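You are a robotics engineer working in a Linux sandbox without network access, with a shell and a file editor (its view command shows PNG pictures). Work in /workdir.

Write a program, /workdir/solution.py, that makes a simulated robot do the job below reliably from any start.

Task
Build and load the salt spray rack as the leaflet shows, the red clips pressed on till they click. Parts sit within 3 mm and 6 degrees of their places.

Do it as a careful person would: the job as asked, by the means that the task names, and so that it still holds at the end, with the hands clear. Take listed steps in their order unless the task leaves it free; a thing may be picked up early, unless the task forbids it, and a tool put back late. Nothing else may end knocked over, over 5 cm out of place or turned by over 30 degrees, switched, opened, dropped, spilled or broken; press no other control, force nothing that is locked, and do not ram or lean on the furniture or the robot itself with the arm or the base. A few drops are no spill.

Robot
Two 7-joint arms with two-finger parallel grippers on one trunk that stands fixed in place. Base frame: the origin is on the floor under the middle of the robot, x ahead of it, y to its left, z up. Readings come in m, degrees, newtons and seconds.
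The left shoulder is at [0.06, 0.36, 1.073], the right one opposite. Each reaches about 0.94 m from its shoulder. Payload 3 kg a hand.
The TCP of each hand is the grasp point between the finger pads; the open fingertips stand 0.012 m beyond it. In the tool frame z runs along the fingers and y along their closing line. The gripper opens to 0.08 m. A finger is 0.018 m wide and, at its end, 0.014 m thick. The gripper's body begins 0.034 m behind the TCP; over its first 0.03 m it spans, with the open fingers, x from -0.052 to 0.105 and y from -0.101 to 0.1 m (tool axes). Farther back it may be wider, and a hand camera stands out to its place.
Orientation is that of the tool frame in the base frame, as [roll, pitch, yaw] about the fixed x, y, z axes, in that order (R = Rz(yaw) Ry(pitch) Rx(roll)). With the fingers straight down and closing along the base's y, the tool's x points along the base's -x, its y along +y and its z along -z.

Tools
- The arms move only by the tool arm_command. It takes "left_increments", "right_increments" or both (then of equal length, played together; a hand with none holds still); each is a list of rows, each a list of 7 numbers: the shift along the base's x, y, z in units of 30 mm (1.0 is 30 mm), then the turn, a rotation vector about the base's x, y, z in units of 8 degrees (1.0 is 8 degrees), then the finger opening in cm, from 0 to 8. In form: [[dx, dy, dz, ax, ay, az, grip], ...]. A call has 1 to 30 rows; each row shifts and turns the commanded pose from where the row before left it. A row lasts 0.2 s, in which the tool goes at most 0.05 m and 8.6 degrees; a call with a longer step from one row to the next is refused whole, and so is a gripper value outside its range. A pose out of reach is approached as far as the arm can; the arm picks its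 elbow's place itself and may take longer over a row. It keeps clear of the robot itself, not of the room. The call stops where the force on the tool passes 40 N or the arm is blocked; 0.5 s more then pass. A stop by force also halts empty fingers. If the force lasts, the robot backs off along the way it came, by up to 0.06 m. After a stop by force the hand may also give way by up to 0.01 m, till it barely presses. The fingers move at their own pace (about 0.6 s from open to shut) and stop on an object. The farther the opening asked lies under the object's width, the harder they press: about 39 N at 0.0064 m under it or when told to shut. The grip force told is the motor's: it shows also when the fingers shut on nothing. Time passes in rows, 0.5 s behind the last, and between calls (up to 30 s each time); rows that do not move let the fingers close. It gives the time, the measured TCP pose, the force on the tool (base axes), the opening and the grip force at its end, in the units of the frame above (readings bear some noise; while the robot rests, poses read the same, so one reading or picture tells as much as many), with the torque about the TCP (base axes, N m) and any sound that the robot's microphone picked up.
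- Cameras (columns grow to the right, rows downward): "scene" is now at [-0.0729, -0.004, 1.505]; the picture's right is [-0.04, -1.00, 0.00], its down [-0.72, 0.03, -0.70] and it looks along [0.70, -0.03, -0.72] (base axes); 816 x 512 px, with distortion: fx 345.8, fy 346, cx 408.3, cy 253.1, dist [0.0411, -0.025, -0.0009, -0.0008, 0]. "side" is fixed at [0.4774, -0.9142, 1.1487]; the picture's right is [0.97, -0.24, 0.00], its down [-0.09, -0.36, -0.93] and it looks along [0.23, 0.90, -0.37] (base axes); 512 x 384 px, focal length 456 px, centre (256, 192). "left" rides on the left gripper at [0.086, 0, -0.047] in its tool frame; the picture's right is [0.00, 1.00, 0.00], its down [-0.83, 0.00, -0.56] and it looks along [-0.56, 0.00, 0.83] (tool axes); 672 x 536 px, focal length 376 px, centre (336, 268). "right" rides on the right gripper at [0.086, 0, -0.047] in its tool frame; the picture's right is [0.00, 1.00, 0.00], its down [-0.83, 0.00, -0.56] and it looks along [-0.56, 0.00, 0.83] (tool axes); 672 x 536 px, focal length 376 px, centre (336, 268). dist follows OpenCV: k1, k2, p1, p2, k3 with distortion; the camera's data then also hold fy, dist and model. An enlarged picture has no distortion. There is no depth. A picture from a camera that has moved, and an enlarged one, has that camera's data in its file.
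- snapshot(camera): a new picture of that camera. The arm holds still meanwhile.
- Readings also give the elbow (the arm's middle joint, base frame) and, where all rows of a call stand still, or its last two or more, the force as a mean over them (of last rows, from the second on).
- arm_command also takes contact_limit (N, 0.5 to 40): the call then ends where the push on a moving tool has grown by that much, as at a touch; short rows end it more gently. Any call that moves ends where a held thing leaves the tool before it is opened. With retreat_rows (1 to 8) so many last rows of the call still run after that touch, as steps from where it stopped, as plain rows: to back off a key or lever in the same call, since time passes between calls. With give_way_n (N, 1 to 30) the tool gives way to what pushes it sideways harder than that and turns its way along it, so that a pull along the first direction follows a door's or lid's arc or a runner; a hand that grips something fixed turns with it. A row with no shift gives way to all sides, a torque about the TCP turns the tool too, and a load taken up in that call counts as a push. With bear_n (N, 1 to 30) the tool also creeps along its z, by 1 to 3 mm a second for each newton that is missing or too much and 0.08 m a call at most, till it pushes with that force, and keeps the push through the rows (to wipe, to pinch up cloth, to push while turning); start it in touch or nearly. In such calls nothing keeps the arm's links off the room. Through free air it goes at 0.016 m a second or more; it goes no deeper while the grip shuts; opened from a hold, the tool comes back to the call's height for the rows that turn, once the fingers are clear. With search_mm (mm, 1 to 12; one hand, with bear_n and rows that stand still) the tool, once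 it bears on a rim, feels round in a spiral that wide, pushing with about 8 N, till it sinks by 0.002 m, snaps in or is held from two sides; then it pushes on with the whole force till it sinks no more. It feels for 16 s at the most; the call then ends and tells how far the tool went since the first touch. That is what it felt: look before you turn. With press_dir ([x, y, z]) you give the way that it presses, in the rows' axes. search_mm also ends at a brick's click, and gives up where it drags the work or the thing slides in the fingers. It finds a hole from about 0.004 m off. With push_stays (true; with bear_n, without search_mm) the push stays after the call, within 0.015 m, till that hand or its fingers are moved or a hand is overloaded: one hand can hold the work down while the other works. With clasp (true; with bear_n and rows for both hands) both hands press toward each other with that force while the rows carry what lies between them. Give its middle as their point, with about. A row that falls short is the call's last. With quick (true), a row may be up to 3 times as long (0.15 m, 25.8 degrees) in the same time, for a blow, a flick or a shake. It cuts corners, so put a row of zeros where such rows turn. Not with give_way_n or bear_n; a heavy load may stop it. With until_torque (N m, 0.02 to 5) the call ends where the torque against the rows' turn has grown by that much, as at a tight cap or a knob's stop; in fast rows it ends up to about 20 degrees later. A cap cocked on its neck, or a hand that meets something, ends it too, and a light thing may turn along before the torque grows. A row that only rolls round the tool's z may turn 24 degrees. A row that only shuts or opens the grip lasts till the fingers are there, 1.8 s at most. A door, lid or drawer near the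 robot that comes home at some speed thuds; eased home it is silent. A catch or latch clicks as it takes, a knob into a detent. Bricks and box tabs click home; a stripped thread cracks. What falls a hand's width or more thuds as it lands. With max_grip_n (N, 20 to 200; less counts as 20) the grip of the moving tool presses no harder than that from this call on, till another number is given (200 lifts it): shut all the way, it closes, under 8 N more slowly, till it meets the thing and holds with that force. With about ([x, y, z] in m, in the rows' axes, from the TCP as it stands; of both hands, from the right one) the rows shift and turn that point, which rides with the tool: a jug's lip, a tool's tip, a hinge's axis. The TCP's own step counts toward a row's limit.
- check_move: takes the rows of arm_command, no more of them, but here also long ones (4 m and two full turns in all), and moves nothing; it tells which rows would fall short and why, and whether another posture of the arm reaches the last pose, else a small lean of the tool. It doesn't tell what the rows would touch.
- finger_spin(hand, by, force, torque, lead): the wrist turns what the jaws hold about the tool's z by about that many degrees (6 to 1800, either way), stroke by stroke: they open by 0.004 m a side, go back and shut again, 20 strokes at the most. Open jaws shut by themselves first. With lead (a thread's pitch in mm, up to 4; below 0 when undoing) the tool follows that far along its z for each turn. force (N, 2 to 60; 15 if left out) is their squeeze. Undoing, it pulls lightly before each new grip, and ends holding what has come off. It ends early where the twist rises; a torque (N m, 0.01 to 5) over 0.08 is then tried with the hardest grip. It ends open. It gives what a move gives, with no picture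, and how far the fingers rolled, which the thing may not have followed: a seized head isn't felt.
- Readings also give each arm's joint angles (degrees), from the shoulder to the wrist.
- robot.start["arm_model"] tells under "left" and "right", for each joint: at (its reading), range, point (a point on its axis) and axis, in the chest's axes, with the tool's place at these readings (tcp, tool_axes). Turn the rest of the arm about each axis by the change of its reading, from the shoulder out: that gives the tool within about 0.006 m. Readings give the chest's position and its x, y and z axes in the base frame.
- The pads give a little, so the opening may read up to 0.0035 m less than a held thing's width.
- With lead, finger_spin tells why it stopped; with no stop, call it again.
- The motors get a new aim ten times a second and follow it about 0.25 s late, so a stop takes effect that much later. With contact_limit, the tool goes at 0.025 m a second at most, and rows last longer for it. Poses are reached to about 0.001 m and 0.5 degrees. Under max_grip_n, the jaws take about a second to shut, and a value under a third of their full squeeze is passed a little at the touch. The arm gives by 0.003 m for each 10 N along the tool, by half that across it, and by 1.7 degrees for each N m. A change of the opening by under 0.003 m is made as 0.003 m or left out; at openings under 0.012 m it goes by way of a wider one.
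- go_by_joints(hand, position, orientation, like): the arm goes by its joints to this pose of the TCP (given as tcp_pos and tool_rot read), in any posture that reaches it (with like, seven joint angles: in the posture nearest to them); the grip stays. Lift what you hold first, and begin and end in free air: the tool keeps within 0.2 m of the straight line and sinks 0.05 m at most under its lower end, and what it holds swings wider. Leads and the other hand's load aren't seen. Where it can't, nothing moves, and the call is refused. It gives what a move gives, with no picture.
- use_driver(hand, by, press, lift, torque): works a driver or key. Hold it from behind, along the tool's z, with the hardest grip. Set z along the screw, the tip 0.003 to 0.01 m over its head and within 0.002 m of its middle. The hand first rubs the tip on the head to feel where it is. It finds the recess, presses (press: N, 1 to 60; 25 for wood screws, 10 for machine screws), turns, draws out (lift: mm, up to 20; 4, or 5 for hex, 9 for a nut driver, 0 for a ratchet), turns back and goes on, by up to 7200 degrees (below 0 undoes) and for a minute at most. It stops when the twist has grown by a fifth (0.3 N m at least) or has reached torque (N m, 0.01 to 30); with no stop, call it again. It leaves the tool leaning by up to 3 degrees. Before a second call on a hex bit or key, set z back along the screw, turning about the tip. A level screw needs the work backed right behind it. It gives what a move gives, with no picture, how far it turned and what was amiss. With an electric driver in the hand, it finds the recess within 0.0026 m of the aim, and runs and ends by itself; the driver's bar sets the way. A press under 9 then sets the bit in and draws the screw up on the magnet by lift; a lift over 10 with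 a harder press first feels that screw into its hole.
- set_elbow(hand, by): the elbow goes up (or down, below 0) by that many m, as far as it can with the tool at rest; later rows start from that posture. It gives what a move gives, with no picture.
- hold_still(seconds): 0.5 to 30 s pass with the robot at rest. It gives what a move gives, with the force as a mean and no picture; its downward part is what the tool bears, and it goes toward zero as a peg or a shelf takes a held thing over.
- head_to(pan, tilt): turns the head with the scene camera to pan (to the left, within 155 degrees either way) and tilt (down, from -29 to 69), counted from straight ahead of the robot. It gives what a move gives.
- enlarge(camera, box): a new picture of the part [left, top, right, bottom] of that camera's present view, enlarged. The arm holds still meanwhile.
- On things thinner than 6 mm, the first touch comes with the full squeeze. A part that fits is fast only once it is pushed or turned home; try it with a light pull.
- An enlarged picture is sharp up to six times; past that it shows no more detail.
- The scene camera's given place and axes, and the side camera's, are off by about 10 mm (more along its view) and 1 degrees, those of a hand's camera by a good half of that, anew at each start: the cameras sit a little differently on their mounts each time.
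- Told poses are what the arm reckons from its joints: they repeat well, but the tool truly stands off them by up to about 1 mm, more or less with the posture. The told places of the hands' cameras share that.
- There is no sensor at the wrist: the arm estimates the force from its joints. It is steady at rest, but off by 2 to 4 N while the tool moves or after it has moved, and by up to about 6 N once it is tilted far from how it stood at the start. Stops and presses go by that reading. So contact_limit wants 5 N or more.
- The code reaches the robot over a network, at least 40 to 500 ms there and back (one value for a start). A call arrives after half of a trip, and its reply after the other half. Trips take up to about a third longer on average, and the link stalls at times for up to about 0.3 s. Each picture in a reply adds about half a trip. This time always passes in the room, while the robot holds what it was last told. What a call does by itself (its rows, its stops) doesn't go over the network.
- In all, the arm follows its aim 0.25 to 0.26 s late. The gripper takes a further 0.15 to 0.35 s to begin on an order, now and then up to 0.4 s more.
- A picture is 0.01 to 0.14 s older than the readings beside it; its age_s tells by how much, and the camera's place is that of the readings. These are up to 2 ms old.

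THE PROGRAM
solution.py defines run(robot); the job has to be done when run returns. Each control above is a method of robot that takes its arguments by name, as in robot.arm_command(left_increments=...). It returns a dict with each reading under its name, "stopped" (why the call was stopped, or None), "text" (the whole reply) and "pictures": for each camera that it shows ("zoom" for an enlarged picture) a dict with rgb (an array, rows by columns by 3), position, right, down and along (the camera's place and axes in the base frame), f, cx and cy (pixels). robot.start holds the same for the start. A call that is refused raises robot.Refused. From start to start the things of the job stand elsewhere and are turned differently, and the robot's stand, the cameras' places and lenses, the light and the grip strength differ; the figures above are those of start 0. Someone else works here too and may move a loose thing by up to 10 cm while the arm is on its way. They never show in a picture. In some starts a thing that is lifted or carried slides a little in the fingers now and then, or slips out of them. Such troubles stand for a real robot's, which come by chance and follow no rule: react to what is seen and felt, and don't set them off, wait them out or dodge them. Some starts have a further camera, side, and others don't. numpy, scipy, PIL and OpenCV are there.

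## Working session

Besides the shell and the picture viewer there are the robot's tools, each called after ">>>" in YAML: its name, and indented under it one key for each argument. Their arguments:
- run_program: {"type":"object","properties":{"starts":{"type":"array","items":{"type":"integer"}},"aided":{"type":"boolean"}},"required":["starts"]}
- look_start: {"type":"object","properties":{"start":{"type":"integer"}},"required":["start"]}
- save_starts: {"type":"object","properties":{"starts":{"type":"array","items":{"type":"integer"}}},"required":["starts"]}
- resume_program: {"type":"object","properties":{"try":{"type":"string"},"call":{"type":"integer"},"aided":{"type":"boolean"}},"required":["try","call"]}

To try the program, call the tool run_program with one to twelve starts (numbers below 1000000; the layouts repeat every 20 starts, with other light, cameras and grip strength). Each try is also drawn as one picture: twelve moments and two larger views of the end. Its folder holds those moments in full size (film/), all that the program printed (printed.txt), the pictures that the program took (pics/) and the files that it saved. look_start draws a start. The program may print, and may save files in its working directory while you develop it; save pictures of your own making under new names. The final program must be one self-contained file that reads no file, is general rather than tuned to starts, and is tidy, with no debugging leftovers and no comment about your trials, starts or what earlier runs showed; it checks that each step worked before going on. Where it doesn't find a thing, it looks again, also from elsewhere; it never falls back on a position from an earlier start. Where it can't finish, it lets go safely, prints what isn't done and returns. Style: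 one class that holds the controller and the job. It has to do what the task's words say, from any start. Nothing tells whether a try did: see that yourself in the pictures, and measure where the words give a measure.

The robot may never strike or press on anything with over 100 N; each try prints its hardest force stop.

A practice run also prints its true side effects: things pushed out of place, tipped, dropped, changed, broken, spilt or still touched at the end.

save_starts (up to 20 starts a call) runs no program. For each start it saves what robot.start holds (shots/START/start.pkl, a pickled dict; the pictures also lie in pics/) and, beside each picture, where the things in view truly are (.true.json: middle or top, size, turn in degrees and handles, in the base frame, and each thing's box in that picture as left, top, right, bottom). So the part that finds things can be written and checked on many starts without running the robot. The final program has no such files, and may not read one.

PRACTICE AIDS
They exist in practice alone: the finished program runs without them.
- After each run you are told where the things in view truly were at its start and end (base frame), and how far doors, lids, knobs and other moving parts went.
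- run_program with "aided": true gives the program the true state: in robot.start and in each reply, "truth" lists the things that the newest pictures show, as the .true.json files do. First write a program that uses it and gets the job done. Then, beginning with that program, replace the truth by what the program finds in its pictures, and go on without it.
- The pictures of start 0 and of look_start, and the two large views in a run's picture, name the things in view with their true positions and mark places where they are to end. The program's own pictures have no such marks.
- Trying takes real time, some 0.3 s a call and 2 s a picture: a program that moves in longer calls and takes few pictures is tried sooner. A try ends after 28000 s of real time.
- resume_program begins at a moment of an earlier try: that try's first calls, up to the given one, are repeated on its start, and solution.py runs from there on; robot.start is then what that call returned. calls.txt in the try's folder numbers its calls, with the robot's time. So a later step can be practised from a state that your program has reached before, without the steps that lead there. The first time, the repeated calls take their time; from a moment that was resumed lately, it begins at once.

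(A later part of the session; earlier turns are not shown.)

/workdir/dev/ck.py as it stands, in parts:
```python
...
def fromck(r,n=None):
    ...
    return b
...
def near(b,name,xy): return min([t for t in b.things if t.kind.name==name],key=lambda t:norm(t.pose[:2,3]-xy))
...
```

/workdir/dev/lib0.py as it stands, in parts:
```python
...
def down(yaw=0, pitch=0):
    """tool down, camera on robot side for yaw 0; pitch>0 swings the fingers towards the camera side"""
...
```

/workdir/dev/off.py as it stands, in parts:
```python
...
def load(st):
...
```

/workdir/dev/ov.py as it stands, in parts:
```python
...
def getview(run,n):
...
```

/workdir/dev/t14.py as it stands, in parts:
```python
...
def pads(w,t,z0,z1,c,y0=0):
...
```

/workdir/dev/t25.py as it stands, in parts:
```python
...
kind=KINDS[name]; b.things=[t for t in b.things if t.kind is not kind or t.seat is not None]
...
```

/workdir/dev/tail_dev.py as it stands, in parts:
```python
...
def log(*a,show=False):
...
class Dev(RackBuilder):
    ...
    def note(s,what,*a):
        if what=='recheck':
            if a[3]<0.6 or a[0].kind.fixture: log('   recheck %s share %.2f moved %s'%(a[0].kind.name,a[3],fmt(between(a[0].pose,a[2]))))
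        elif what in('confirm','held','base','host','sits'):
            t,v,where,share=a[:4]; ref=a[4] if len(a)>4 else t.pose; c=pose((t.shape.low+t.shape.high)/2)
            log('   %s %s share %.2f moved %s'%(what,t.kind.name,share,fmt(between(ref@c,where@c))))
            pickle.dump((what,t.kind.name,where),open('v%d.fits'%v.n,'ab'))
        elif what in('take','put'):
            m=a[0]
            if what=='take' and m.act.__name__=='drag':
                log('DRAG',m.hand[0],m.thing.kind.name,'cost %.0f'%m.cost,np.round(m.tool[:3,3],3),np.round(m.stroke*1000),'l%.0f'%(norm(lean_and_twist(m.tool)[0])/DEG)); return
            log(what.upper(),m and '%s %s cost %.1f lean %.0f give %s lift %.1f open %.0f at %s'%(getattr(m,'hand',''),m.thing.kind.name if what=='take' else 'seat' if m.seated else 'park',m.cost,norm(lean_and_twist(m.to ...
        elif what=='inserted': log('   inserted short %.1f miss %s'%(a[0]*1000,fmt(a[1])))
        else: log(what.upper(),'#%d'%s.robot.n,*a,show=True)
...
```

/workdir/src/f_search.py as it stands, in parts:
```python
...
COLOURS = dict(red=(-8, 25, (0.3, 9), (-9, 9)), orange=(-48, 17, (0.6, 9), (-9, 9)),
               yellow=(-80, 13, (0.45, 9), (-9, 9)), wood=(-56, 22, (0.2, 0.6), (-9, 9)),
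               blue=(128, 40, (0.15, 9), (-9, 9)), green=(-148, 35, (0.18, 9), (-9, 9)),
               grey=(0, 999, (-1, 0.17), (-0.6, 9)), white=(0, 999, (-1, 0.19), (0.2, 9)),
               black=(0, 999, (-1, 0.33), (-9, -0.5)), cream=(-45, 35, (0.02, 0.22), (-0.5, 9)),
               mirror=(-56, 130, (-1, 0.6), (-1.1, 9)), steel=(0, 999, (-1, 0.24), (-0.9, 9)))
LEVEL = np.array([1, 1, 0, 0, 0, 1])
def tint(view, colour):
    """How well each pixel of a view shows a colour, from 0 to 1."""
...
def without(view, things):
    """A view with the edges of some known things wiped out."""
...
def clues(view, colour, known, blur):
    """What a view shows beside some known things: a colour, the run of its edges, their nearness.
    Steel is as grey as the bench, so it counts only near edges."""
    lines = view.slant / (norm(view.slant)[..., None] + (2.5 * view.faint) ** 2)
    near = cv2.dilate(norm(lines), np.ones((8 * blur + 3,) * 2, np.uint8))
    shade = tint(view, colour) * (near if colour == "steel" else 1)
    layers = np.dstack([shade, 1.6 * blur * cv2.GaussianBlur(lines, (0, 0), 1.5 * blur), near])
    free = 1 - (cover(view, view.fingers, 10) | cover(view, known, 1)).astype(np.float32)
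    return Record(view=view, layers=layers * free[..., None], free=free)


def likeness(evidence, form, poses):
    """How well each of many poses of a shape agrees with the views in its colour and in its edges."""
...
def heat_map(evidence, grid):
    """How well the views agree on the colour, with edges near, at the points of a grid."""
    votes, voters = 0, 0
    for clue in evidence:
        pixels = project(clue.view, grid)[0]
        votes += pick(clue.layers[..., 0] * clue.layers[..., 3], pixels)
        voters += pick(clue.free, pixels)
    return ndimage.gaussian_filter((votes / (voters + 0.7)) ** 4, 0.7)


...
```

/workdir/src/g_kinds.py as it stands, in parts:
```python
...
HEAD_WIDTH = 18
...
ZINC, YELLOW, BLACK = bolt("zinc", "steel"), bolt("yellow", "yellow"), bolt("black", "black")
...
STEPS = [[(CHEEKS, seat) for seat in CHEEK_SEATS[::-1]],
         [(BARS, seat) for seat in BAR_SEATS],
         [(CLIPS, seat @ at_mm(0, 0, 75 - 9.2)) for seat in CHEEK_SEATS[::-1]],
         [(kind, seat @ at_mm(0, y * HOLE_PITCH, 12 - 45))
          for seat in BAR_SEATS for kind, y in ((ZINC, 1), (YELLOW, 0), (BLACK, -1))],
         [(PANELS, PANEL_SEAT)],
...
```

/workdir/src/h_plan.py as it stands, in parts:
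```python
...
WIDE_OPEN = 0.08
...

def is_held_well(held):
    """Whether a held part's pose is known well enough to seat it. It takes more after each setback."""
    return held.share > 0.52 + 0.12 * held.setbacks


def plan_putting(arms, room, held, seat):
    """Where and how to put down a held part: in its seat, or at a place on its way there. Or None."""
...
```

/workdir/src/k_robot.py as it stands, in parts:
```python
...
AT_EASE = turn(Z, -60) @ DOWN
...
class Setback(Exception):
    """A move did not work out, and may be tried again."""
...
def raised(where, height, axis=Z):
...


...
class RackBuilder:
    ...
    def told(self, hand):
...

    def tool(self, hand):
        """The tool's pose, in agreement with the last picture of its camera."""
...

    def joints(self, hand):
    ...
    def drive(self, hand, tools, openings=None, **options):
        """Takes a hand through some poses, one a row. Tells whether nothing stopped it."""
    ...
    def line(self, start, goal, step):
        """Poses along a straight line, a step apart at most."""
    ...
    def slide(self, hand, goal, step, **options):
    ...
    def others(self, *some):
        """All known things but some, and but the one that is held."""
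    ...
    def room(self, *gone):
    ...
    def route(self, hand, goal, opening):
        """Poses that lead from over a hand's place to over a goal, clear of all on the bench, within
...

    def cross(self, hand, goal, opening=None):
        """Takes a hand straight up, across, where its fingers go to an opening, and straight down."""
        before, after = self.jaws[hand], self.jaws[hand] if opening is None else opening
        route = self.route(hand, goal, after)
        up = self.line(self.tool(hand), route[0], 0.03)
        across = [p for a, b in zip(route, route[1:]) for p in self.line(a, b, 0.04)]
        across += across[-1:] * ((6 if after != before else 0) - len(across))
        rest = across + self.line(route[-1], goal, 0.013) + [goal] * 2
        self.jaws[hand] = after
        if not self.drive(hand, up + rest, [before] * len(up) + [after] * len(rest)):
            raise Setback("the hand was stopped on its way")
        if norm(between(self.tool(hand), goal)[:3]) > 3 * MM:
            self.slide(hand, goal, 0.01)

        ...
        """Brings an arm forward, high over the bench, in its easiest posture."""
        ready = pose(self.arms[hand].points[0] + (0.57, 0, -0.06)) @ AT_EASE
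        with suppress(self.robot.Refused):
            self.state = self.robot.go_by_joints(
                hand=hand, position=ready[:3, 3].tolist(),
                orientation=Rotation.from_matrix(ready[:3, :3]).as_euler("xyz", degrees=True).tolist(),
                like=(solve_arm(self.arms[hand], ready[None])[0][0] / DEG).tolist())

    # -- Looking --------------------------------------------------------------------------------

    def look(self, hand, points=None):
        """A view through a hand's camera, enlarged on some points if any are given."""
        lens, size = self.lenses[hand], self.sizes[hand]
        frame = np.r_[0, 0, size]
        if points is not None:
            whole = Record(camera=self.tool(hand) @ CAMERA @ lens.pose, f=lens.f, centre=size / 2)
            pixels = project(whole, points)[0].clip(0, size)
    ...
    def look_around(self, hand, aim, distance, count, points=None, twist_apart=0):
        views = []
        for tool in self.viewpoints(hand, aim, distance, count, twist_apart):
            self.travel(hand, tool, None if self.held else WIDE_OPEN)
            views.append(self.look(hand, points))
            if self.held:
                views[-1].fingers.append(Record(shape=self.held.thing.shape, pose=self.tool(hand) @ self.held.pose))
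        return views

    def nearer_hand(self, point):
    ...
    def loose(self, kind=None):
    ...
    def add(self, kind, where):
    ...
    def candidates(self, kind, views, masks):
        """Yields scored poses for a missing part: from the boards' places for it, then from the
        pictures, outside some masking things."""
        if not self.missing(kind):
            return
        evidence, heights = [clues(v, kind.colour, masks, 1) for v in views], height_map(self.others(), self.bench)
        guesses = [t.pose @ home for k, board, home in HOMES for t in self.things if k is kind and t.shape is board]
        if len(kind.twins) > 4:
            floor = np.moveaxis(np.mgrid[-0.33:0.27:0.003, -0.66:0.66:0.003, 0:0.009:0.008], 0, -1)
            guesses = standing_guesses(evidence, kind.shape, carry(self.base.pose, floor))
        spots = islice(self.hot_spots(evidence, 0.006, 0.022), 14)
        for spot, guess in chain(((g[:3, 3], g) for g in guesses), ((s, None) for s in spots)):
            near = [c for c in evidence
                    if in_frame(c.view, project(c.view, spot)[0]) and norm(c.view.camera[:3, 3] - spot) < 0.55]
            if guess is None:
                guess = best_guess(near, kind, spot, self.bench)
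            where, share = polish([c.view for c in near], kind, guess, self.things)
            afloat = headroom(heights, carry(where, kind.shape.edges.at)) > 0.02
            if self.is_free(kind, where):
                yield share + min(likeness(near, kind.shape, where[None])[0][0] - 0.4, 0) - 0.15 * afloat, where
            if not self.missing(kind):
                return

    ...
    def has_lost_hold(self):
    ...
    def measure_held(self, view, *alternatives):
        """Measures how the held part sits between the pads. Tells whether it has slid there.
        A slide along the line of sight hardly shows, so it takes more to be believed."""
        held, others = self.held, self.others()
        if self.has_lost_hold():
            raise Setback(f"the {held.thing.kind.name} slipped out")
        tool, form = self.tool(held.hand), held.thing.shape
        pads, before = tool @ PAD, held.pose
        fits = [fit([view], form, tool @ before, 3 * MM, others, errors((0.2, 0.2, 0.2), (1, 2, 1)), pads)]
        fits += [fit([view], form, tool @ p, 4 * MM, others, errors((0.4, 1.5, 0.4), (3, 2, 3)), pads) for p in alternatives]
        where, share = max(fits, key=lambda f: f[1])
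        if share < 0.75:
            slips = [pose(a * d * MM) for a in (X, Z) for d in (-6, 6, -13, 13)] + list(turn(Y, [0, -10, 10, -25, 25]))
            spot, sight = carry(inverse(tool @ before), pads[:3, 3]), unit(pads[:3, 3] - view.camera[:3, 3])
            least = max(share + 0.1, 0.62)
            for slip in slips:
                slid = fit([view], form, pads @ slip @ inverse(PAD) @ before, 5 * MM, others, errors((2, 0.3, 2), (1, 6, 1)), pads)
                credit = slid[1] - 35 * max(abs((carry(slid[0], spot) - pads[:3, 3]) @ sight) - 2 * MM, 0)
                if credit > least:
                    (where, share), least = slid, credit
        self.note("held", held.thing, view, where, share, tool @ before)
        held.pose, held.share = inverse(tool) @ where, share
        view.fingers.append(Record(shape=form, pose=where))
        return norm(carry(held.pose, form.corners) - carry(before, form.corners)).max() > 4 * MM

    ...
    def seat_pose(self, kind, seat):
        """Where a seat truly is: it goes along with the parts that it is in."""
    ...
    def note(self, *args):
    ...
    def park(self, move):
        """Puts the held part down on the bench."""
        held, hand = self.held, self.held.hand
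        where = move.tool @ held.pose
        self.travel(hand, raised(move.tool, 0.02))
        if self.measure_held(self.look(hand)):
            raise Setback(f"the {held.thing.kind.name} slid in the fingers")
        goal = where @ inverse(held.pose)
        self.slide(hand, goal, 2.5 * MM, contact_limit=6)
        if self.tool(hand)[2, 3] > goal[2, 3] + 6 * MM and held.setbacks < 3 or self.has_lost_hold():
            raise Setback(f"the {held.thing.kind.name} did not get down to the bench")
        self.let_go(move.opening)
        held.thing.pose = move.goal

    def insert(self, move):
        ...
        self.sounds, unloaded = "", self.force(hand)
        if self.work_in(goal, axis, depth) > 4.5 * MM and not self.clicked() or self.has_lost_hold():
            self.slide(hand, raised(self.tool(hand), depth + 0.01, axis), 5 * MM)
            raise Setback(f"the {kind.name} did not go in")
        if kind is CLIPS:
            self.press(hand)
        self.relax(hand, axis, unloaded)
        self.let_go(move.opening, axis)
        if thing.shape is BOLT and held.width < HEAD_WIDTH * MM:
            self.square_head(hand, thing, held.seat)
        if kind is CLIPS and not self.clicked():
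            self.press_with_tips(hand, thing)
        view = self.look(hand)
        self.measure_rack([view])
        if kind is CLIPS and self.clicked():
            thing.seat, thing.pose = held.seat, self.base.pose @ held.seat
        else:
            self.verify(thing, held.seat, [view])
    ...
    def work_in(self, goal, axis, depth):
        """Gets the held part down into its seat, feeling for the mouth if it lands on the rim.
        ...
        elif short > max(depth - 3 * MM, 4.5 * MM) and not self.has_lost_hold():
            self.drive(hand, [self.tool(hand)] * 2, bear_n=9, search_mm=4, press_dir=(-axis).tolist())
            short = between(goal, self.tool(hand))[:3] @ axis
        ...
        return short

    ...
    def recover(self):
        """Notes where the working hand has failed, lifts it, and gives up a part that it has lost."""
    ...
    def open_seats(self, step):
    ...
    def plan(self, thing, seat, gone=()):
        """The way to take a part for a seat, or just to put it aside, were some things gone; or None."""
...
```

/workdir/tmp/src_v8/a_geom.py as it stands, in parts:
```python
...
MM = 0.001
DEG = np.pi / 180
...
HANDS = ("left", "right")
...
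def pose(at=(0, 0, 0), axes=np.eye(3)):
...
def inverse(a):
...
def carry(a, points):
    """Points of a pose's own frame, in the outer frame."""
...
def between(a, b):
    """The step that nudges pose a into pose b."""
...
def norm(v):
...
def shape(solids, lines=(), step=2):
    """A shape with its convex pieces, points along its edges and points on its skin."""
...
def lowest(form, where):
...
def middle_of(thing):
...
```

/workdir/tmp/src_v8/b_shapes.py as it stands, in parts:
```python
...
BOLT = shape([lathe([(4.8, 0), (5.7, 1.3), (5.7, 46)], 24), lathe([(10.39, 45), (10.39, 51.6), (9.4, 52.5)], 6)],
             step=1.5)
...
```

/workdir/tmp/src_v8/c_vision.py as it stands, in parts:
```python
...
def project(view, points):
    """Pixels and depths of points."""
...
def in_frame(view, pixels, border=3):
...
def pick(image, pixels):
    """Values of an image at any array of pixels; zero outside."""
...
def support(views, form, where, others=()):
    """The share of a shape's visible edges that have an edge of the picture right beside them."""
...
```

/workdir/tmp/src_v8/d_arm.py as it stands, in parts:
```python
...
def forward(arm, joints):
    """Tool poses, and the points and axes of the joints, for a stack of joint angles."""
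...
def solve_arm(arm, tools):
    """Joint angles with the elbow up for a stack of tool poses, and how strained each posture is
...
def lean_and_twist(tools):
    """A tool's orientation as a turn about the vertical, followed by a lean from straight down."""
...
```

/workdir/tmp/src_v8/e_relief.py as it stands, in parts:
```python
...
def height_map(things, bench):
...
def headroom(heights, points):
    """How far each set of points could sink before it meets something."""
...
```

View /workdir/tmp/a.png

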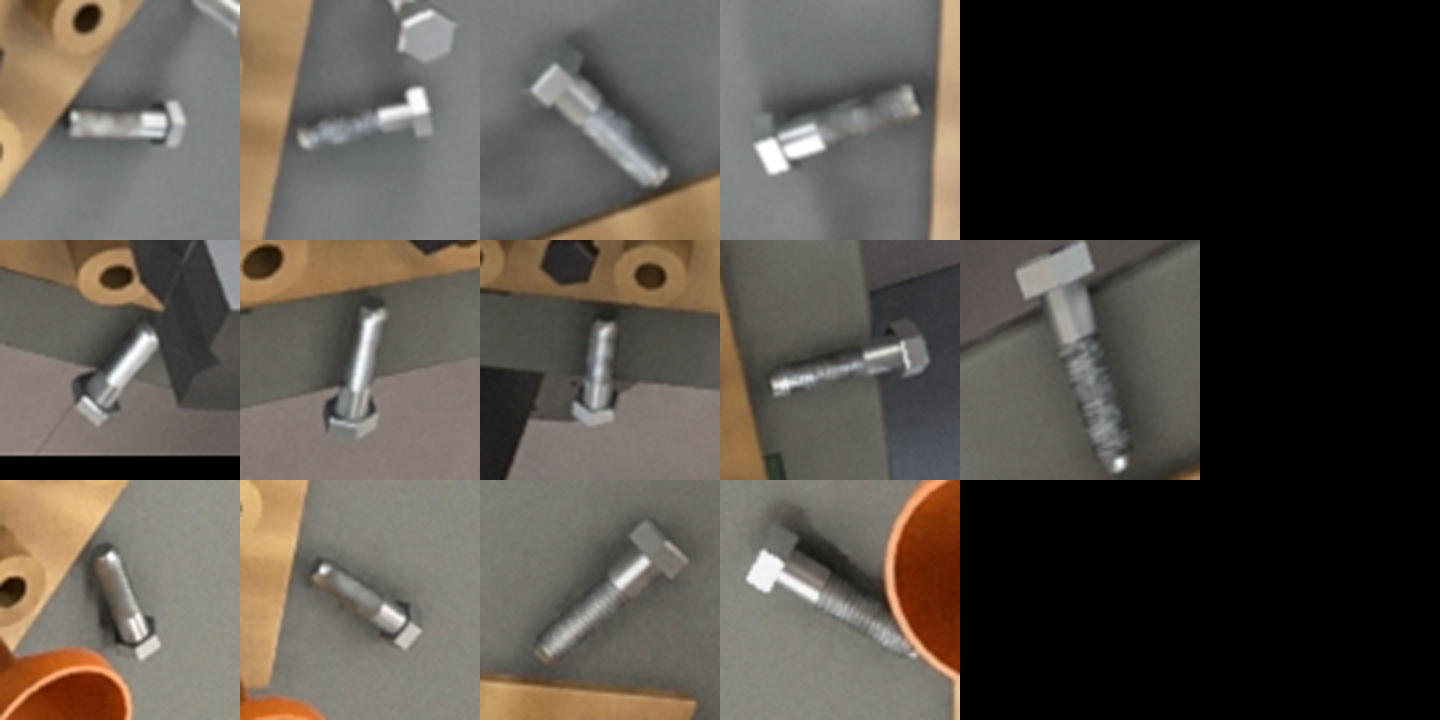

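```bash
cd /workdir/dev; export OMP_NUM_THREADS=1; cat > t43.py <<'E'
"""true and false zinc candidates in all view groups of some runs"""
from ck import *
import re
out=[]
for r in sys.argv[2:]:
  for run in sorted(glob.glob(f'/workdir/runs/{r}*')):
    name=run.split('/')[-1]; cks=sorted(int(os.path.basename(f)[2:-4]) for f in glob.glob(run+'/ck*.pkl'))
    vs=sorted(int(os.path.basename(f)[1:-4]) for f in glob.glob(run+'/v*.pkl'))
    plain=[k for k in vs if not os.path.exists(f'{run}/v{k}.fits')]
    groups=[(cks[0],cks[0],[k for k in vs if k<=cks[0]][:16])]
    for a,c in zip(cks,cks[1:]+[9999]):
        g=[k for k in plain if a<k<=c][:3]
        if len(g)==3: groups.append((a,None,g))
    for ck,first,ns in groups:
        b=fromck(name,ck); views=[]
        for k in ns:
            v,d,_,_=getview(run,k); v.lens=b.lenses[d['hand']]; v.camera=v.told@v.lens.pose; views.append(v)
        true=b.loose(ZINC)
        if not first:
            later=[k for k in vs if k>ns[-1]]
            if later: true=true+[t for t in getview(run,later[0])[2] if t.kind is ZINC and t.seat is None]
        b.things=[t for t in b.things if t.kind is not ZINC or t.seat is not None]
        views=[without(v,b.things) for v in views]; b.missing=lambda k:1
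        masks=[t for t in b.things if t.kind.blocks_view]; ev=[clues(v,'steel',masks,1) for v in views]; H=height_map(b.others(),b.bench)
        for s,w in b.candidates(ZINC,views,masks):
            if s<0.42: continue
            m=carry(w,26*MM*Z); near=[c for c in ev if in_frame(c.view,project(c.view,m)[0]) and norm(c.view.camera[:3,3]-m)<0.55]
            hit=any(norm(carry(t.pose,[[0,0,0],[0,0,.05]])-carry(w,[[0,0,0],[0,0,.05]])).max()<9*MM for t in true)
            l=likeness(near,BOLT,w[None]) if near else ([0],[0])
            out.append((name[-3:],ck,hit,s,l[0][0],l[1][0],w[2,2],(lowest(BOLT,w)-b.bench)*1000,len(near),m))
pickle.dump(out,open(sys.argv[1],'wb'))
E
(python t43.py /workdir/tmp/z1.pkl 025 028 029 > /workdir/tmp/o1.txt 2>&1 &) ; python t43.py /workdir/tmp/z2.pkl 031 022; sleep 45; cat /workdir/tmp/o1.txt; cat > t44.py <<'E'
import pickle,numpy as np
o=pickle.load(open('/workdir/tmp/z1.pkl','rb'))+pickle.load(open('/workdir/tmp/z2.pkl','rb'))
seen=set()
for hit in (True,False):
    print('hit',hit)
    for x in sorted([x for x in o if x[2]==hit],key=lambda x:x[3]*(1 if hit else -1))[:26]:
        key=(x[0],x[1],tuple(np.round(x[9],2)))
        if key in seen: continue
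        seen.add(key); print(' ',x[0],x[1],'s%.2f c%.2f e%.2f up%.1f low%.0f n%d'%x[3:9],np.round(x[9],3))
E
python t44.py
```

```text
hit True
  130 329 s0.47 c0.82 e0.38 up1.0 low-7 n3 [ 0.552 -0.063  0.759]
  130 315 s0.48 c0.73 e0.34 up1.0 low-5 n3 [ 0.554 -0.064  0.761]
  111 37 s0.56 c0.86 e0.40 up0.0 low1 n4 [ 0.685 -0.302  0.749]
  112 37 s0.56 c0.87 e0.37 up0.1 low-3 n5 [ 0.534 -0.239  0.746]
  t94 38 s0.58 c0.77 e0.30 up1.0 low9 n4 [ 0.685 -0.313  0.775]
  120 200 s0.62 c0.66 e0.37 up0.1 low1 n2 [ 0.613 -0.453  0.748]
  114 45 s0.63 c0.56 e0.36 up1.0 low8 n4 [ 0.814 -0.274  0.773]
  130 197 s0.64 c0.79 e0.43 up1.0 low4 n3 [ 0.649 -0.337  0.77 ]
  120 37 s0.64 c0.83 e0.37 up-0.1 low0 n4 [ 0.613 -0.454  0.75 ]
  120 330 s0.66 c0.78 e0.40 up0.1 low-1 n3 [0.735 0.365 0.747]
  114 45 s0.67 c0.61 e0.38 up1.0 low7 n4 [ 0.816 -0.277  0.773]
  130 182 s0.67 c0.77 e0.51 up1.0 low1 n2 [ 0.652 -0.34   0.767]
  t99 37 s0.67 c0.86 e0.43 up1.0 low1 n9 [ 0.87  -0.182  0.767]
  131 271 s0.68 c0.83 e0.47 up0.1 low0 n3 [ 0.611 -0.334  0.747]
  134 37 s0.68 c0.76 e0.43 up1.0 low9 n5 [ 0.815 -0.274  0.775]
  t97 37 s0.68 c0.74 e0.34 up1.0 low8 n7 [ 0.694 -0.226  0.774]
hit False
  122 227 s0.85 c0.47 e0.59 up1.0 low9 n3 [ 0.63  -0.298  0.775]
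  130 299 s0.83 c0.59 e0.58 up1.0 low-6 n2 [ 0.557 -0.048  0.76 ]
  135 85 s0.81 c0.66 e0.33 up1.0 low-4 n2 [ 0.529 -0.004  0.762]
  133 248 s0.76 c0.32 e0.58 up0.1 low1 n3 [ 0.778 -0.462  0.748]
  130 257 s0.76 c0.84 e0.60 up0.4 low11 n3 [ 0.551 -0.057  0.765]
  133 260 s0.75 c0.31 e0.58 up0.1 low1 n3 [ 0.772 -0.463  0.748]
  120 238 s0.73 c0.29 e0.68 up1.0 low2 n3 [ 0.862 -0.391  0.767]
  120 344 s0.71 c0.67 e0.47 up0.3 low1 n3 [0.75  0.334 0.752]
  130 271 s0.70 c0.84 e0.54 up-0.1 low2 n3 [ 0.549 -0.052  0.753]
  133 236 s0.69 c0.26 e0.54 up0.1 low1 n3 [ 0.783 -0.462  0.748]
  130 257 s0.69 c0.00 e0.00 up-1.0 low15 n0 [ 0.534 -0.003  0.783]
  130 371 s0.68 c0.81 e0.28 up-0.5 low-4 n3 [0.675 0.107 0.756]
  130 285 s0.68 c0.69 e0.28 up0.0 low-10 n3 [0.655 0.001 0.74 ]
  111 323 s0.66 c0.47 e0.13 up-1.0 low7 n3 [0.833 0.041 0.774]
  130 371 s0.65 c0.55 e0.21 up-0.2 low-15 n3 [ 0.653 -0.024  0.74 ]
  130 271 s0.64 c0.56 e0.38 up1.0 low1 n3 [ 0.653 -0.334  0.767]
  133 272 s0.64 c0.19 e0.53 up0.1 low1 n3 [ 0.737 -0.493  0.748]
  130 357 s0.64 c0.81 e0.41 up-0.1 low4 n3 [ 0.548 -0.053  0.755]
  130 285 s0.63 c0.84 e0.40 up0.0 low3 n3 [ 0.547 -0.047  0.752]
  114 106 s0.63 c0.52 e0.24 up1.0 low16 n1 [0.673 0.635 0.782]
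```

```bash
cd /workdir/dev; export OMP_NUM_THREADS=1; cat > t45.py <<'E'
"""colour shares of known bolts under each cue"""
from ck import *
out=[]
VAR=[(0.24,-0.9),(0.24,-0.7),(0.24,-0.55),(0.2,-0.7)]
for r in sys.argv[2:]:
  for run in sorted(glob.glob(f'/workdir/runs/{r}*')):
    name=run.split('/')[-1]; cks=sorted(int(os.path.basename(f)[2:-4]) for f in glob.glob(run+'/ck*.pkl'))
    vs=sorted(int(os.path.basename(f)[1:-4]) for f in glob.glob(run+'/v*.pkl'))
    plain=[k for k in vs if not os.path.exists(f'{run}/v{k}.fits')]
    groups=[(cks[0],[k for k in vs if k<=cks[0]][:16])]
    for a,c in zip(cks,cks[1:]+[9999]):
        g=[k for k in plain if a<k<=c][:3]
        if len(g)==3 and len(groups)<6: groups.append((a,g))
    for ck,ns in groups:
        b=fromck(name,ck); views=[]
        for k in ns:
            v,d,_,_=getview(run,k); v.lens=b.lenses[d['hand']]; v.camera=v.told@v.lens.pose; views.append(v)
        bolts=[t for t in b.loose() if t.shape is BOLT]
        masks=[t for t in b.things if t.kind.blocks_view and not any(t is x for x in bolts)]
        ev={c:[clues(v,c,masks,1) for v in views] for c in('yellow','black')}
        for i,(a,l) in enumerate(VAR):
            COLOURS['steel']=(0,999,(-1,a),(l,9)); ev[i]=[clues(v,'steel',masks,1) for v in views]
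        for t in bolts:
            m=middle_of(t); near=[i for i,v in enumerate(views) if in_frame(v,project(v,m)[0]) and norm(v.camera[:3,3]-m)<0.55]
            if len(near)>1 and support([views[i] for i in near],BOLT,t.pose,b.others(t))>0.54:
                out.append((name[-3:],ck,t.kind.name,t.pose[2,2],[likeness([e[i] for i in near],BOLT,t.pose[None])[0][0] for e in ev.values()]))
pickle.dump(out,open(sys.argv[1],'wb'))
E
(python t45.py /workdir/tmp/z1.pkl 025 028 029 > /workdir/tmp/o1.txt 2>&1 &) ; python t45.py /workdir/tmp/z2.pkl 031 022 019; sleep 25; cat /workdir/tmp/o1.txt; python - <<'E'
import pickle,numpy as np
np.set_printoptions(precision=2,suppress=True,linewidth=200)
o=pickle.load(open('/workdir/tmp/z1.pkl','rb'))+pickle.load(open('/workdir/tmp/z2.pkl','rb'))
for k in('zinc','yellow','black'):
    a=np.array([x[4] for x in o if x[2].startswith(k)]); print(k,len(a),'cols: yellow black steel0..3')
    for q in(0,3,50,97,100): print('  ',q,np.percentile(a,q,0))
    for i in range(4):
        s=a[:,[2+i,0,1]]; own=['zinc','yellow','black'].index(k); d=s[:,own]-np.delete(s,own,1).max(1); print('   margin var',i,np.percentile(d,(0,1,5,50)))
E
```

```text
zinc 68 cols: yellow black steel0..3
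   0 [0.   0.   0.58 0.58 0.58 0.54]
   3 [0.   0.   0.64 0.64 0.64 0.62]
   50 [0.   0.01 0.83 0.82 0.8  0.8 ]
   97 [0.   0.15 0.87 0.87 0.86 0.86]
   100 [0.   0.25 0.91 0.9  0.87 0.88]
   margin var 0 [0.58 0.58 0.64 0.79]
   margin var 1 [0.52 0.56 0.63 0.79]
   margin var 2 [0.41 0.47 0.61 0.78]
   margin var 3 [0.52 0.54 0.61 0.75]
yellow 72 cols: yellow black steel0..3
   0 [0.5 0.  0.  0.  0.  0. ]
   3 [0.52 0.   0.   0.   0.   0.  ]
   50 [0.76 0.   0.02 0.02 0.02 0.02]
   97 [0.87 0.03 0.1  0.09 0.09 0.08]
   100 [0.91 0.03 0.12 0.12 0.11 0.11]
   margin var 0 [0.43 0.46 0.5  0.72]
   margin var 1 [0.43 0.46 0.5  0.72]
   margin var 2 [0.43 0.46 0.5  0.72]
   margin var 3 [0.44 0.47 0.51 0.72]
black 75 cols: yellow black steel0..3
   0 [0.   0.33 0.1  0.05 0.01 0.04]
   3 [0.   0.38 0.12 0.07 0.02 0.06]
   50 [0.   0.59 0.33 0.23 0.14 0.2 ]
   97 [0.02 0.84 0.54 0.38 0.3  0.35]
   100 [0.03 0.87 0.71 0.64 0.53 0.64]
   margin var 0 [-0.33 -0.11  0.02  0.27]
   margin var 1 [-0.26 -0.03  0.14  0.39]
   margin var 2 [-0.15  0.03  0.19  0.46]
   margin var 3 [-0.26 -0.01  0.17  0.41]
```

```bash
cd /workdir; python - <<'E'
p='src/f_search.py'; s=open(p).read()
s=s.replace('steel=(0, 999, (-1, 0.24), (-0.9, 9))','steel=(0, 999, (-1, 0.24), (-0.55, 9))')
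s=s.replace('''    Steel is as grey as the bench, so it counts only near edges."""''','''    Bright steel is as grey as the bench: it counts only near edges, and black counts against it."""''')
s=s.replace('''    shade = tint(view, colour) * (near if colour == "steel" else 1)
''','''    shade = tint(view, colour) * near - tint(view, "black") if colour == "steel" else tint(view, colour)
''')
s=s.replace("votes += pick(clue.layers[..., 0] * clue.layers[..., 3], pixels)","votes += pick(clue.layers[..., 0].clip(0) * clue.layers[..., 3], pixels)")
open(p,'w').write(s)
p='src/k_robot.py'; s=open(p).read()
s=s.replace('''            afloat = headroom(heights, carry(where, kind.shape.edges.at)) > 0.02
''','''            points = carry(where, kind.shape.edges.at)
            off_ground = headroom(heights, points) > 0.02 or points[:, 2].min() < self.bench - 5 * MM
''').replace("- 0.15 * afloat, where","- 0.15 * off_ground, where")
open(p,'w').write(s)
E
cd dev; export OMP_NUM_THREADS=1; (python t41.py steel 028 029 031 > /workdir/tmp/o1.txt 2>&1 &) ; for i in 1; do M=1 python t25.py 031_start120 344 "zinc bolt" 346 348 350 | sort -r | head -4;  M=1 python t25.py 031_start120 344 "zinc bolt" 373 375 377 379 | sort -r | head -3; M=1 python t25.py 031_start120 344 "zinc bolt" 410 412 414 416 | sort -r | head -3; done
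cat > t46.py <<'E'
from ck import *
b=fromck('031_start130',138); arm=b.arms['right']; print(np.round(arm.low/DEG),np.round(arm.high/DEG))
t=near(b,'clip',(0.568,0)); seat=b.open_seats(STEPS[2])[0][1] if 0 else [s for k,s in STEPS[2] if not any(x.seat is s for x in b.things)][0]
m=b.plan(t,seat); print(m.hand,m.cost,np.round(m.tool[:3,3],3),np.round(solve_arm(arm,m.tool[None])[0]/DEG))
j=np.array([34,32,5,120,-95,29,-49])*DEG; start=forward(arm,j[None])[0][0]
b.state=dict(b.state); b.state['right_tcp_pos']=start[:3,3]; b.state['right_tool_rot']=Rotation.from_matrix(start[:3,:3]).as_euler('xyz',degrees=True); b.state['right_joint angles']=j/DEG; b.state['right_opening']=0.0104
b.held=Record(hand='right',thing=t,seat=seat,grip=m.grip,width=0.0106,pose=inverse(m.tool)@t.pose,share=0.9,setbacks=0)
p=plan_putting(b.arms,b.room(),b.held,b.seat_pose(t.kind,seat)); print(p.cost,np.round(p.tool[:3,3],3),np.round(lean_and_twist(p.tool)[0]/DEG),np.round(solve_arm(arm,p.tool[None])[0]/DEG))
r=b.route('right',raised(p.tool,0.02),0); J,s=solve_arm(arm,r)
for a,q,c in list(zip(r,J,s))[::3]: print(np.round(a[:3,3],2),np.round(lean_and_twist(a)[0]/DEG),np.round(q/DEG),round(c,1))
E
python t46.py; sleep 60; cat /workdir/tmp/o1.txt
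```

```text
0.71 [0.75  0.334 0.752] [ 0.19 -0.94  0.28] 1s
0.67 [0.75  0.334 0.752] [ 0.19 -0.94  0.28] 1s
0.36 [0.661 0.048 0.752] [0.54 0.71 0.46] 2s
0.35 [0.452 0.139 0.766] [-0.06 -0.03  1.  ] 0s
0.61 [0.751 0.334 0.752] [ 0.18 -0.95  0.25] 1s
0.45 [0.766 0.534 0.765] [0.12 0.05 0.99] 0s
0.33 [0.427 0.195 0.767] [0.08 0.07 0.99] 0s
0.71 [0.75  0.333 0.753] [ 0.21 -0.93  0.29] 1s
0.51 [0.75  0.334 0.754] [ 0.21 -0.9   0.37] 1s
0.40 [0.461 0.368 0.774] [-0.14 -0.03  0.99] 0s
[-164.  -99. -164.    6. -164.  -33. -209.] [164.  99. 164. 174. 164. 179. 119.]
right 21.897611577044458 [0.54  0.003 0.756] [[  90.   58.  -44.  125.   16.   -8. -122.]]
17.714137764752678 [ 0.651 -0.42   0.812] [ 43. -25.   0.] [[ -28.   34.   14.  118.   73.   43. -140.]]
[0.54 0.   0.83] [ -5. -39.   0.] [  95.   47.  -53.  131.   -7.   -3. -108.] 1.8
[ 0.59 -0.    0.83] [ -1. -38.   0.] [  82.   45.  -45.  126.    3.   -5. -142.] 1.3
[ 0.62 -0.02  0.86] [  3. -37.   0.] [  70.   40.  -38.  123.    2.   -6. -170.] 0.9
[ 0.65 -0.05  0.89] [  7. -36.   0.] [  56.   32.  -28.  123.   -1.   -6. -196.] 1.7
[ 0.68 -0.09  0.9 ] [ 11. -35.   0.] [ 37.  30. -13. 122.   3.  -7. 134.] inf
[ 0.69 -0.12  0.9 ] [ 14. -34.   0.] [ 16.  29.   5. 122.   4.  -8. 105.] 1.1
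[ 0.71 -0.16  0.88] [ 18. -32.   0.] [ -4.  34.  22. 122.   3.  -9.  77.] 0.5
[ 0.72 -0.2   0.88] [ 22. -31.   0.] [-21.  36.  36. 121.  12.  -6.  41.] 0.9
[ 0.72 -0.24  0.88] [ 26. -30.   0.] [-28.  38.  42. 118.  39.  -0.  -8.] 1.4
[ 0.73 -0.29  0.9 ] [ 29. -29.   0.] [-11.  28.  18. 113.  69.  19. -48.] 1.2
[ 0.72 -0.33  0.9 ] [ 33. -28.   0.] [-12.  27.  13. 113.  70.  29. -71.] 1.1
[ 0.71 -0.37  0.88] [ 37. -27.   0.] [-17.  29.  13. 114.  71.  35. -95.] 1.1
[ 0.68 -0.4   0.88] [ 41. -26.   0.] [ -21.   27.   10.  117.   71.   43. -118.] 1.1
101 0.79,0.81/0.47  106 0.73,0.73/0.55  108 0.72,0.72/0.42  111 0.71,0.00L/0.56  112 0.73,0.59L/0.49  122 0.83,0.81/0.47  123 0.76,0.71/0.52  129 0.76,0.75/0.44  131 0.76,0.71L/0.49  134 0.70,0.69/0.50  
```

```bash
cd /workdir/runs; python - <<'E'
import glob,re,numpy as np,os
for run in sorted(glob.glob('0[123]*')):
    if int(run[:3])<16 or not os.path.exists(run+'/log.txt'): continue
    J=[(int(m[1]),eval(m[2])) for m in re.finditer(r'#(\d+) \d+s arm_c.* j (\[[^\]]*\])',open(run+'/log.txt').read())]
    if len(J)<50: continue
    n=np.array([a for a,_ in J]); j=np.array([b for _,b in J])
    if j[:,5].min()<22 or abs(j[:,4]).max()>105 or j[:,6].min()<-206 or j[:,6].max()>116:
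        i=j[:,5].argmin(); print(run,'min j6',j[i].tolist(),'#',n[i],'n<20:',(j[:,5]<20).sum(),'max|j5|',abs(j[:,4]).max(),'j7',j[:,6].min(),j[:,6].max())
E
cat /workdir/tmp/o1.txt | tail -2
```

```text
016_start24 min j6 [75, 51, -42, 115, -73, 3, -47] # 101 n<20: 21 max|j5| 73 j7 -183 98
016_start30 min j6 [35, 38, 5, 118, -2, 4, -6] # 142 n<20: 11 max|j5| 101 j7 -177 100
016_start35 min j6 [9, 42, -4, 114, 2, 2, -79] # 84 n<20: 19 max|j5| 87 j7 -172 91
017_start20 min j6 [46, 51, -23, 99, 55, -4, -21] # 154 n<20: 22 max|j5| 76 j7 -176 95
017_start31 min j6 [7, 45, -6, 113, -18, -14, 18] # 215 n<20: 41 max|j5| 125 j7 -172 92
017_start32 min j6 [-18, 41, 19, 109, -44, 15, -145] # 261 n<20: 4 max|j5| 64 j7 -180 93
018_start41 min j6 [40, 46, -15, 106, -4, -8, 20] # 343 n<20: 34 max|j5| 64 j7 -178 92
018_start43 min j6 [-59, 56, 44, 105, -125, -12, 60] # 150 n<20: 30 max|j5| 132 j7 -171 99
018_start54 min j6 [6, 33, -5, 123, 5, 3, 2] # 42 n<20: 5 max|j5| 66 j7 -167 98
018_start56 min j6 [84, 63, -56, 109, -38, -7, 103] # 164 n<20: 29 max|j5| 65 j7 -164 114
018_start58 min j6 [2, 36, 5, 117, -32, 9, -144] # 68 n<20: 4 max|j5| 65 j7 -168 107
019_start61 min j6 [31, 52, -19, 95, 15, -4, 10] # 224 n<20: 36 max|j5| 69 j7 -181 102
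019_start73 min j6 [50, 54, -28, 92, 9, 8, 29] # 154 n<20: 11 max|j5| 64 j7 -177 94
019_start74 min j6 [8, 34, -13, 118, 19, 21, -15] # 56 n<20: 0 max|j5| 66 j7 -178 82
019_start76 min j6 [15, 51, -2, 88, -84, 7, -85] # 59 n<20: 6 max|j5| 84 j7 -173 85
019_start78 min j6 [2, 49, 17, 99, -16, -5, -6] # 298 n<20: 33 max|j5| 89 j7 -176 102
020_start74 min j6 [6, 65, -10, 70, -53, 10, -138] # 93 n<20: 12 max|j5| 53 j7 -176 84
021_start65 min j6 [-22, 60, 38, 87, 55, -17, -54] # 631 n<20: 50 max|j5| 68 j7 -178 96
021_start66 min j6 [66, 62, -53, 113, -52, -18, -83] # 320 n<20: 42 max|j5| 80 j7 -192 97
021_start77 min j6 [35, 59, 3, 82, -67, -4, -121] # 145 n<20: 20 max|j5| 67 j7 -173 95
021_start79 min j6 [24, 52, 12, 92, -36, -2, 19] # 551 n<20: 16 max|j5| 86 j7 -176 100
022_start85 min j6 [80, 70, -48, 98, 19, -3, 49] # 328 n<20: 15 max|j5| 63 j7 -164 94
022_start86 min j6 [68, 65, -57, 112, -57, -20, -76] # 158 n<20: 49 max|j5| 72 j7 -168 91
022_start88 min j6 [25, 48, 7, 100, 23, -9, -26] # 257 n<20: 14 max|j5| 104 j7 -158 96
022_start89 min j6 [-14, 42, 13, 115, 1, -5, -19] # 222 n<20: 34 max|j5| 77 j7 -173 105
022_start94 min j6 [-9, 37, 9, 126, -18, -13, 1] # 206 n<20: 36 max|j5| 77 j7 -176 118
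025_start114 min j6 [-8, 37, 8, 126, -16, -12, 0] # 227 n<20: 39 max|j5| 78 j7 -170 119
025_start116 min j6 [87, 62, -59, 111, -38, -8, 103] # 195 n<20: 32 max|j5| 81 j7 -173 103
025_start118 min j6 [1, 50, 16, 97, -31, -4, 8] # 311 n<20: 32 max|j5| 87 j7 -169 100
025_start97 min j6 [37, 63, 1, 78, -70, -5, -116] # 128 n<20: 31 max|j5| 71 j7 -173 109
025_start99 min j6 [9, 37, -3, 119, -16, -2, 19] # 185 n<20: 15 max|j5| 85 j7 -176 98
027_start118 min j6 [-3, 52, 19, 94, -51, -4, 24] # 321 n<20: 12 max|j5| 58 j7 -94 106
028_start101 min j6 [46, 66, -44, 109, 14, -17, -132] # 143 n<20: 37 max|j5| 66 j7 -177 97
028_start106 min j6 [68, 64, -55, 113, -54, -18, -79] # 136 n<20: 26 max|j5| 64 j7 -170 98
028_start108 min j6 [24, 47, 8, 100, 23, -8, -27] # 260 n<20: 29 max|j5| 94 j7 -182 100
028_start111 min j6 [-4, 43, 0, 118, -12, -7, 8] # 414 n<20: 43 max|j5| 76 j7 -173 95
028_start112 min j6 [-60, 48, 44, 127, -29, -9, -33] # 132 n<20: 19 max|j5| 68 j7 -180 89
029_start122 min j6 [6, 65, 32, 85, -2, -21, -32] # 320 n<20: 41 max|j5| 65 j7 -169 116
029_start123 min j6 [31, 49, 4, 97, 16, -15, -15] # 270 n<20: 23 max|j5| 133 j7 -158 92
029_start129 min j6 [-14, 50, 16, 106, 30, -2, -54] # 152 n<20: 35 max|j5| 72 j7 -169 94
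029_start131 min j6 [5, 45, -3, 113, -16, -14, 14] # 212 n<20: 32 max|j5| 76 j7 -165 99
029_start134 min j6 [-10, 37, 10, 126, -15, -12, -3] # 235 n<20: 26 max|j5| 101 j7 -176 119
031_start120 min j6 [-17, 50, 23, 119, -27, -24, -188] # 116 n<20: 38 max|j5| 63 j7 -188 93
031_start124 min j6 [75, 51, -42, 115, -71, 3, -49] # 106 n<20: 18 max|j5| 71 j7 -174 94
031_start125 min j6 [50, 53, -28, 98, 31, -1, 7] # 212 n<20: 17 max|j5| 105 j7 -171 94
031_start127 min j6 [44, 51, -27, 100, -7, -3, 41] # 141 n<20: 17 max|j5| 97 j7 -174 96
031_start130 min j6 [-42, 38, 45, 92, -165, -33, -193] # 177 n<20: 201 max|j5| 165 j7 -210 98
031_start133 min j6 [-7, 23, 6, 140, 1, 7, -16] # 169 n<20: 15 max|j5| 62 j7 -177 94
031_start135 min j6 [8, 42, -4, 113, -3, 4, -75] # 82 n<20: 15 max|j5| 116 j7 -180 91
101 0.79,0.81/0.47  106 0.73,0.73/0.55  108 0.72,0.72/0.42  111 0.71,0.00L/0.56  112 0.73,0.59L/0.49  122 0.83,0.81/0.47  123 0.76,0.71/0.52  129 0.76,0.75/0.44  131 0.76,0.71L/0.49  134 0.70,0.69/0.50  120 0.73,0.00L/0.48  124 0.80,0.78/0.54  
```

```bash
cd /workdir; cat tmp/o1.txt | tail -2; python - <<'E'
p='src/k_robot.py'; s=open(p).read()
a=s.index("    def cross(self, hand, goal, opening=None):"); b=s.index("    # -- Looking ---")
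s=s[:a]+'''    def miss(self, hand, goal):
        """How far a hand is from a pose; a turn counts by what it does 0.1 m from the pads."""
        return norm(between(self.tool(hand), goal) * (1, 1, 1, 0.1, 0.1, 0.1))

    def cross(self, hand, goal, opening=None):
        """Takes a hand straight up, across, where its fingers go to an opening, and straight down.
        Tells whether the arm has followed."""
        before, after = self.jaws[hand], self.jaws[hand] if opening is None else opening
        route = self.route(hand, goal, after)
        up = self.line(self.tool(hand), route[0], 0.03)
        across = [p for a, b in zip(route, route[1:]) for p in self.line(a, b, 0.04)]
        across += across[-1:] * max(1, 6 * (after != before) - len(across))
        self.jaws[hand] = after
        free = self.drive(hand, up + across, [before] * len(up) + [after] * len(across))
        if free and self.miss(hand, route[-1]) < 0.03 and self.miss(hand, goal) > 3 * MM:
            free = self.drive(hand, self.line(self.tool(hand), goal, 0.013) + [goal] * 2)
        if not free:
            raise Setback("the hand was stopped on its way")
        self.note("crossed", self.miss(hand, route[-1]), self.miss(hand, goal))
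        return self.miss(hand, goal) < 8 * MM

    def travel(self, hand, goal, opening=None):
        """Takes a hand to a goal, with the other one out of the way. An arm that is wound up, or
        does not get there, starts anew from its easiest posture."""
        if self.working != hand:
            self.withdraw(HANDS[hand == "left"])
        if self.working != hand or (np.abs(self.joints(hand)[[2, 4]]) > np.array([75, 115]) * DEG).any():
            self.unwind(hand)
        for _ in range(2):
            if self.cross(hand, goal, opening):
                return
            self.unwind(hand)
        self.snags.append(goal)
        raise Setback("the arm does not get there")

    def withdraw(self, hand):
        self.working, shoulder = hand, self.arms[hand].points[0]
        rest = pose(shoulder + (0.36, 0.25 * shoulder[1], 0)) @ AT_EASE
        if not self.cross(hand, rest):
            self.unwind(hand)
            self.cross(hand, rest)

    def unwind(self, hand):
        """Brings an arm forward, high over the bench, in its easiest posture."""
        self.working, ready = hand, pose(self.arms[hand].points[0] + (0.57, 0, -0.06)) @ AT_EASE
        rise = ready[2, 3] - self.tool(hand)[2, 3]
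        if rise > 0.02 and not self.slide(hand, raised(self.tool(hand), rise), 0.03):
            raise Setback("the hand was stopped on its way up")
        with suppress(self.robot.Refused):
            self.state = self.robot.go_by_joints(
                hand=hand, position=ready[:3, 3].tolist(),
                orientation=Rotation.from_matrix(ready[:3, :3]).as_euler("xyz", degrees=True).tolist(),
                like=(solve_arm(self.arms[hand], ready[None])[0][0] / DEG).tolist())

'''+s[b:]
s=s.replace('''            self.travel(hand, tool, None if self.held else WIDE_OPEN)
            views.append(self.look(hand, points))
''','''            try:
                self.travel(hand, tool, None if self.held else WIDE_OPEN)
            except Setback:
                self.recover()
            views.append(self.look(hand, points))
''')
s=s.replace('''        A slide along the line of sight hardly shows, so it takes more to be believed."""''','''        A slide along the line of sight hardly shows, so it takes more to be believed. None is
        looked for where just a bolt's thread shows, as each turn of that could pass for its tip."""''')
s=s.replace("        if share < 0.75:\n            slips","        if share < 0.75 and not is_held_by_shank(held):\n            slips")
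s=s.replace("        if thing.shape is BOLT and held.width < HEAD_WIDTH * MM:\n","        if is_held_by_shank(held):\n")
s=s.replace('''            self.drive(hand, [self.tool(hand)] * 2, bear_n=9, search_mm=4, press_dir=(-axis).tolist())''','''            self.drive(hand, [self.tool(hand)] * 2, bear_n=9, search_mm=6 if self.held.setbacks else 4,
                       press_dir=(-axis).tolist())''')
s=s.replace('''        if self.tool(hand)[2, 3] > goal[2, 3] + 6 * MM and held.setbacks < 3 or self.has_lost_hold():''','''        if self.tool(hand)[2, 3] > goal[2, 3] + (6 if held.setbacks < 3 else 25) * MM or self.has_lost_hold():''')
open(p,'w').write(s)
p='src/h_plan.py'; s=open(p).read()
s=s.replace('''def is_held_well(held):''','''def is_held_by_shank(held):
    return held.thing.shape is BOLT and held.width < HEAD_WIDTH * MM


def is_held_well(held):''').replace("    return held.share > 0.52 + 0.12 * held.setbacks","    return held.share + 0.2 * is_held_by_shank(held) > 0.52 + 0.12 * held.setbacks")
open(p,'w').write(s)
p='dev/tail_dev.py'; s=open(p).read()
s=s.replace("        elif what=='inserted':","        elif what=='crossed':\n            if a[1]>0.003: log('   crossed miss %.0f mm'%(a[1]*1000),show=a[1]>0.008)\n        elif what=='inserted':")
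open(p,'w').write(s)
E
python dev/build.py tail_dev; echo '{"resume":"/workdir/runs/031_start130/ck138.pkl","force":true,"stop":7}' > tmp/cfg.json
```

```text
101 0.79,0.81/0.47  106 0.73,0.73/0.55  108 0.72,0.72/0.42  111 0.71,0.00L/0.56  112 0.73,0.59L/0.49  122 0.83,0.81/0.47  123 0.76,0.71/0.52  129 0.76,0.75/0.44  131 0.76,0.71L/0.49  134 0.70,0.69/0.50  120 0.73,0.00L/0.48  124 0.80,0.78/0.54  125 0.81,0.76/0.67  127 0.74,0.72/0.37  130 0.72,0.74/0.39  133 0.78,0.75/0.40  135 0.75,0.70/0.57  
 steel mean true 0.644 min 0.00; false mean 0.49 max 0.67
```

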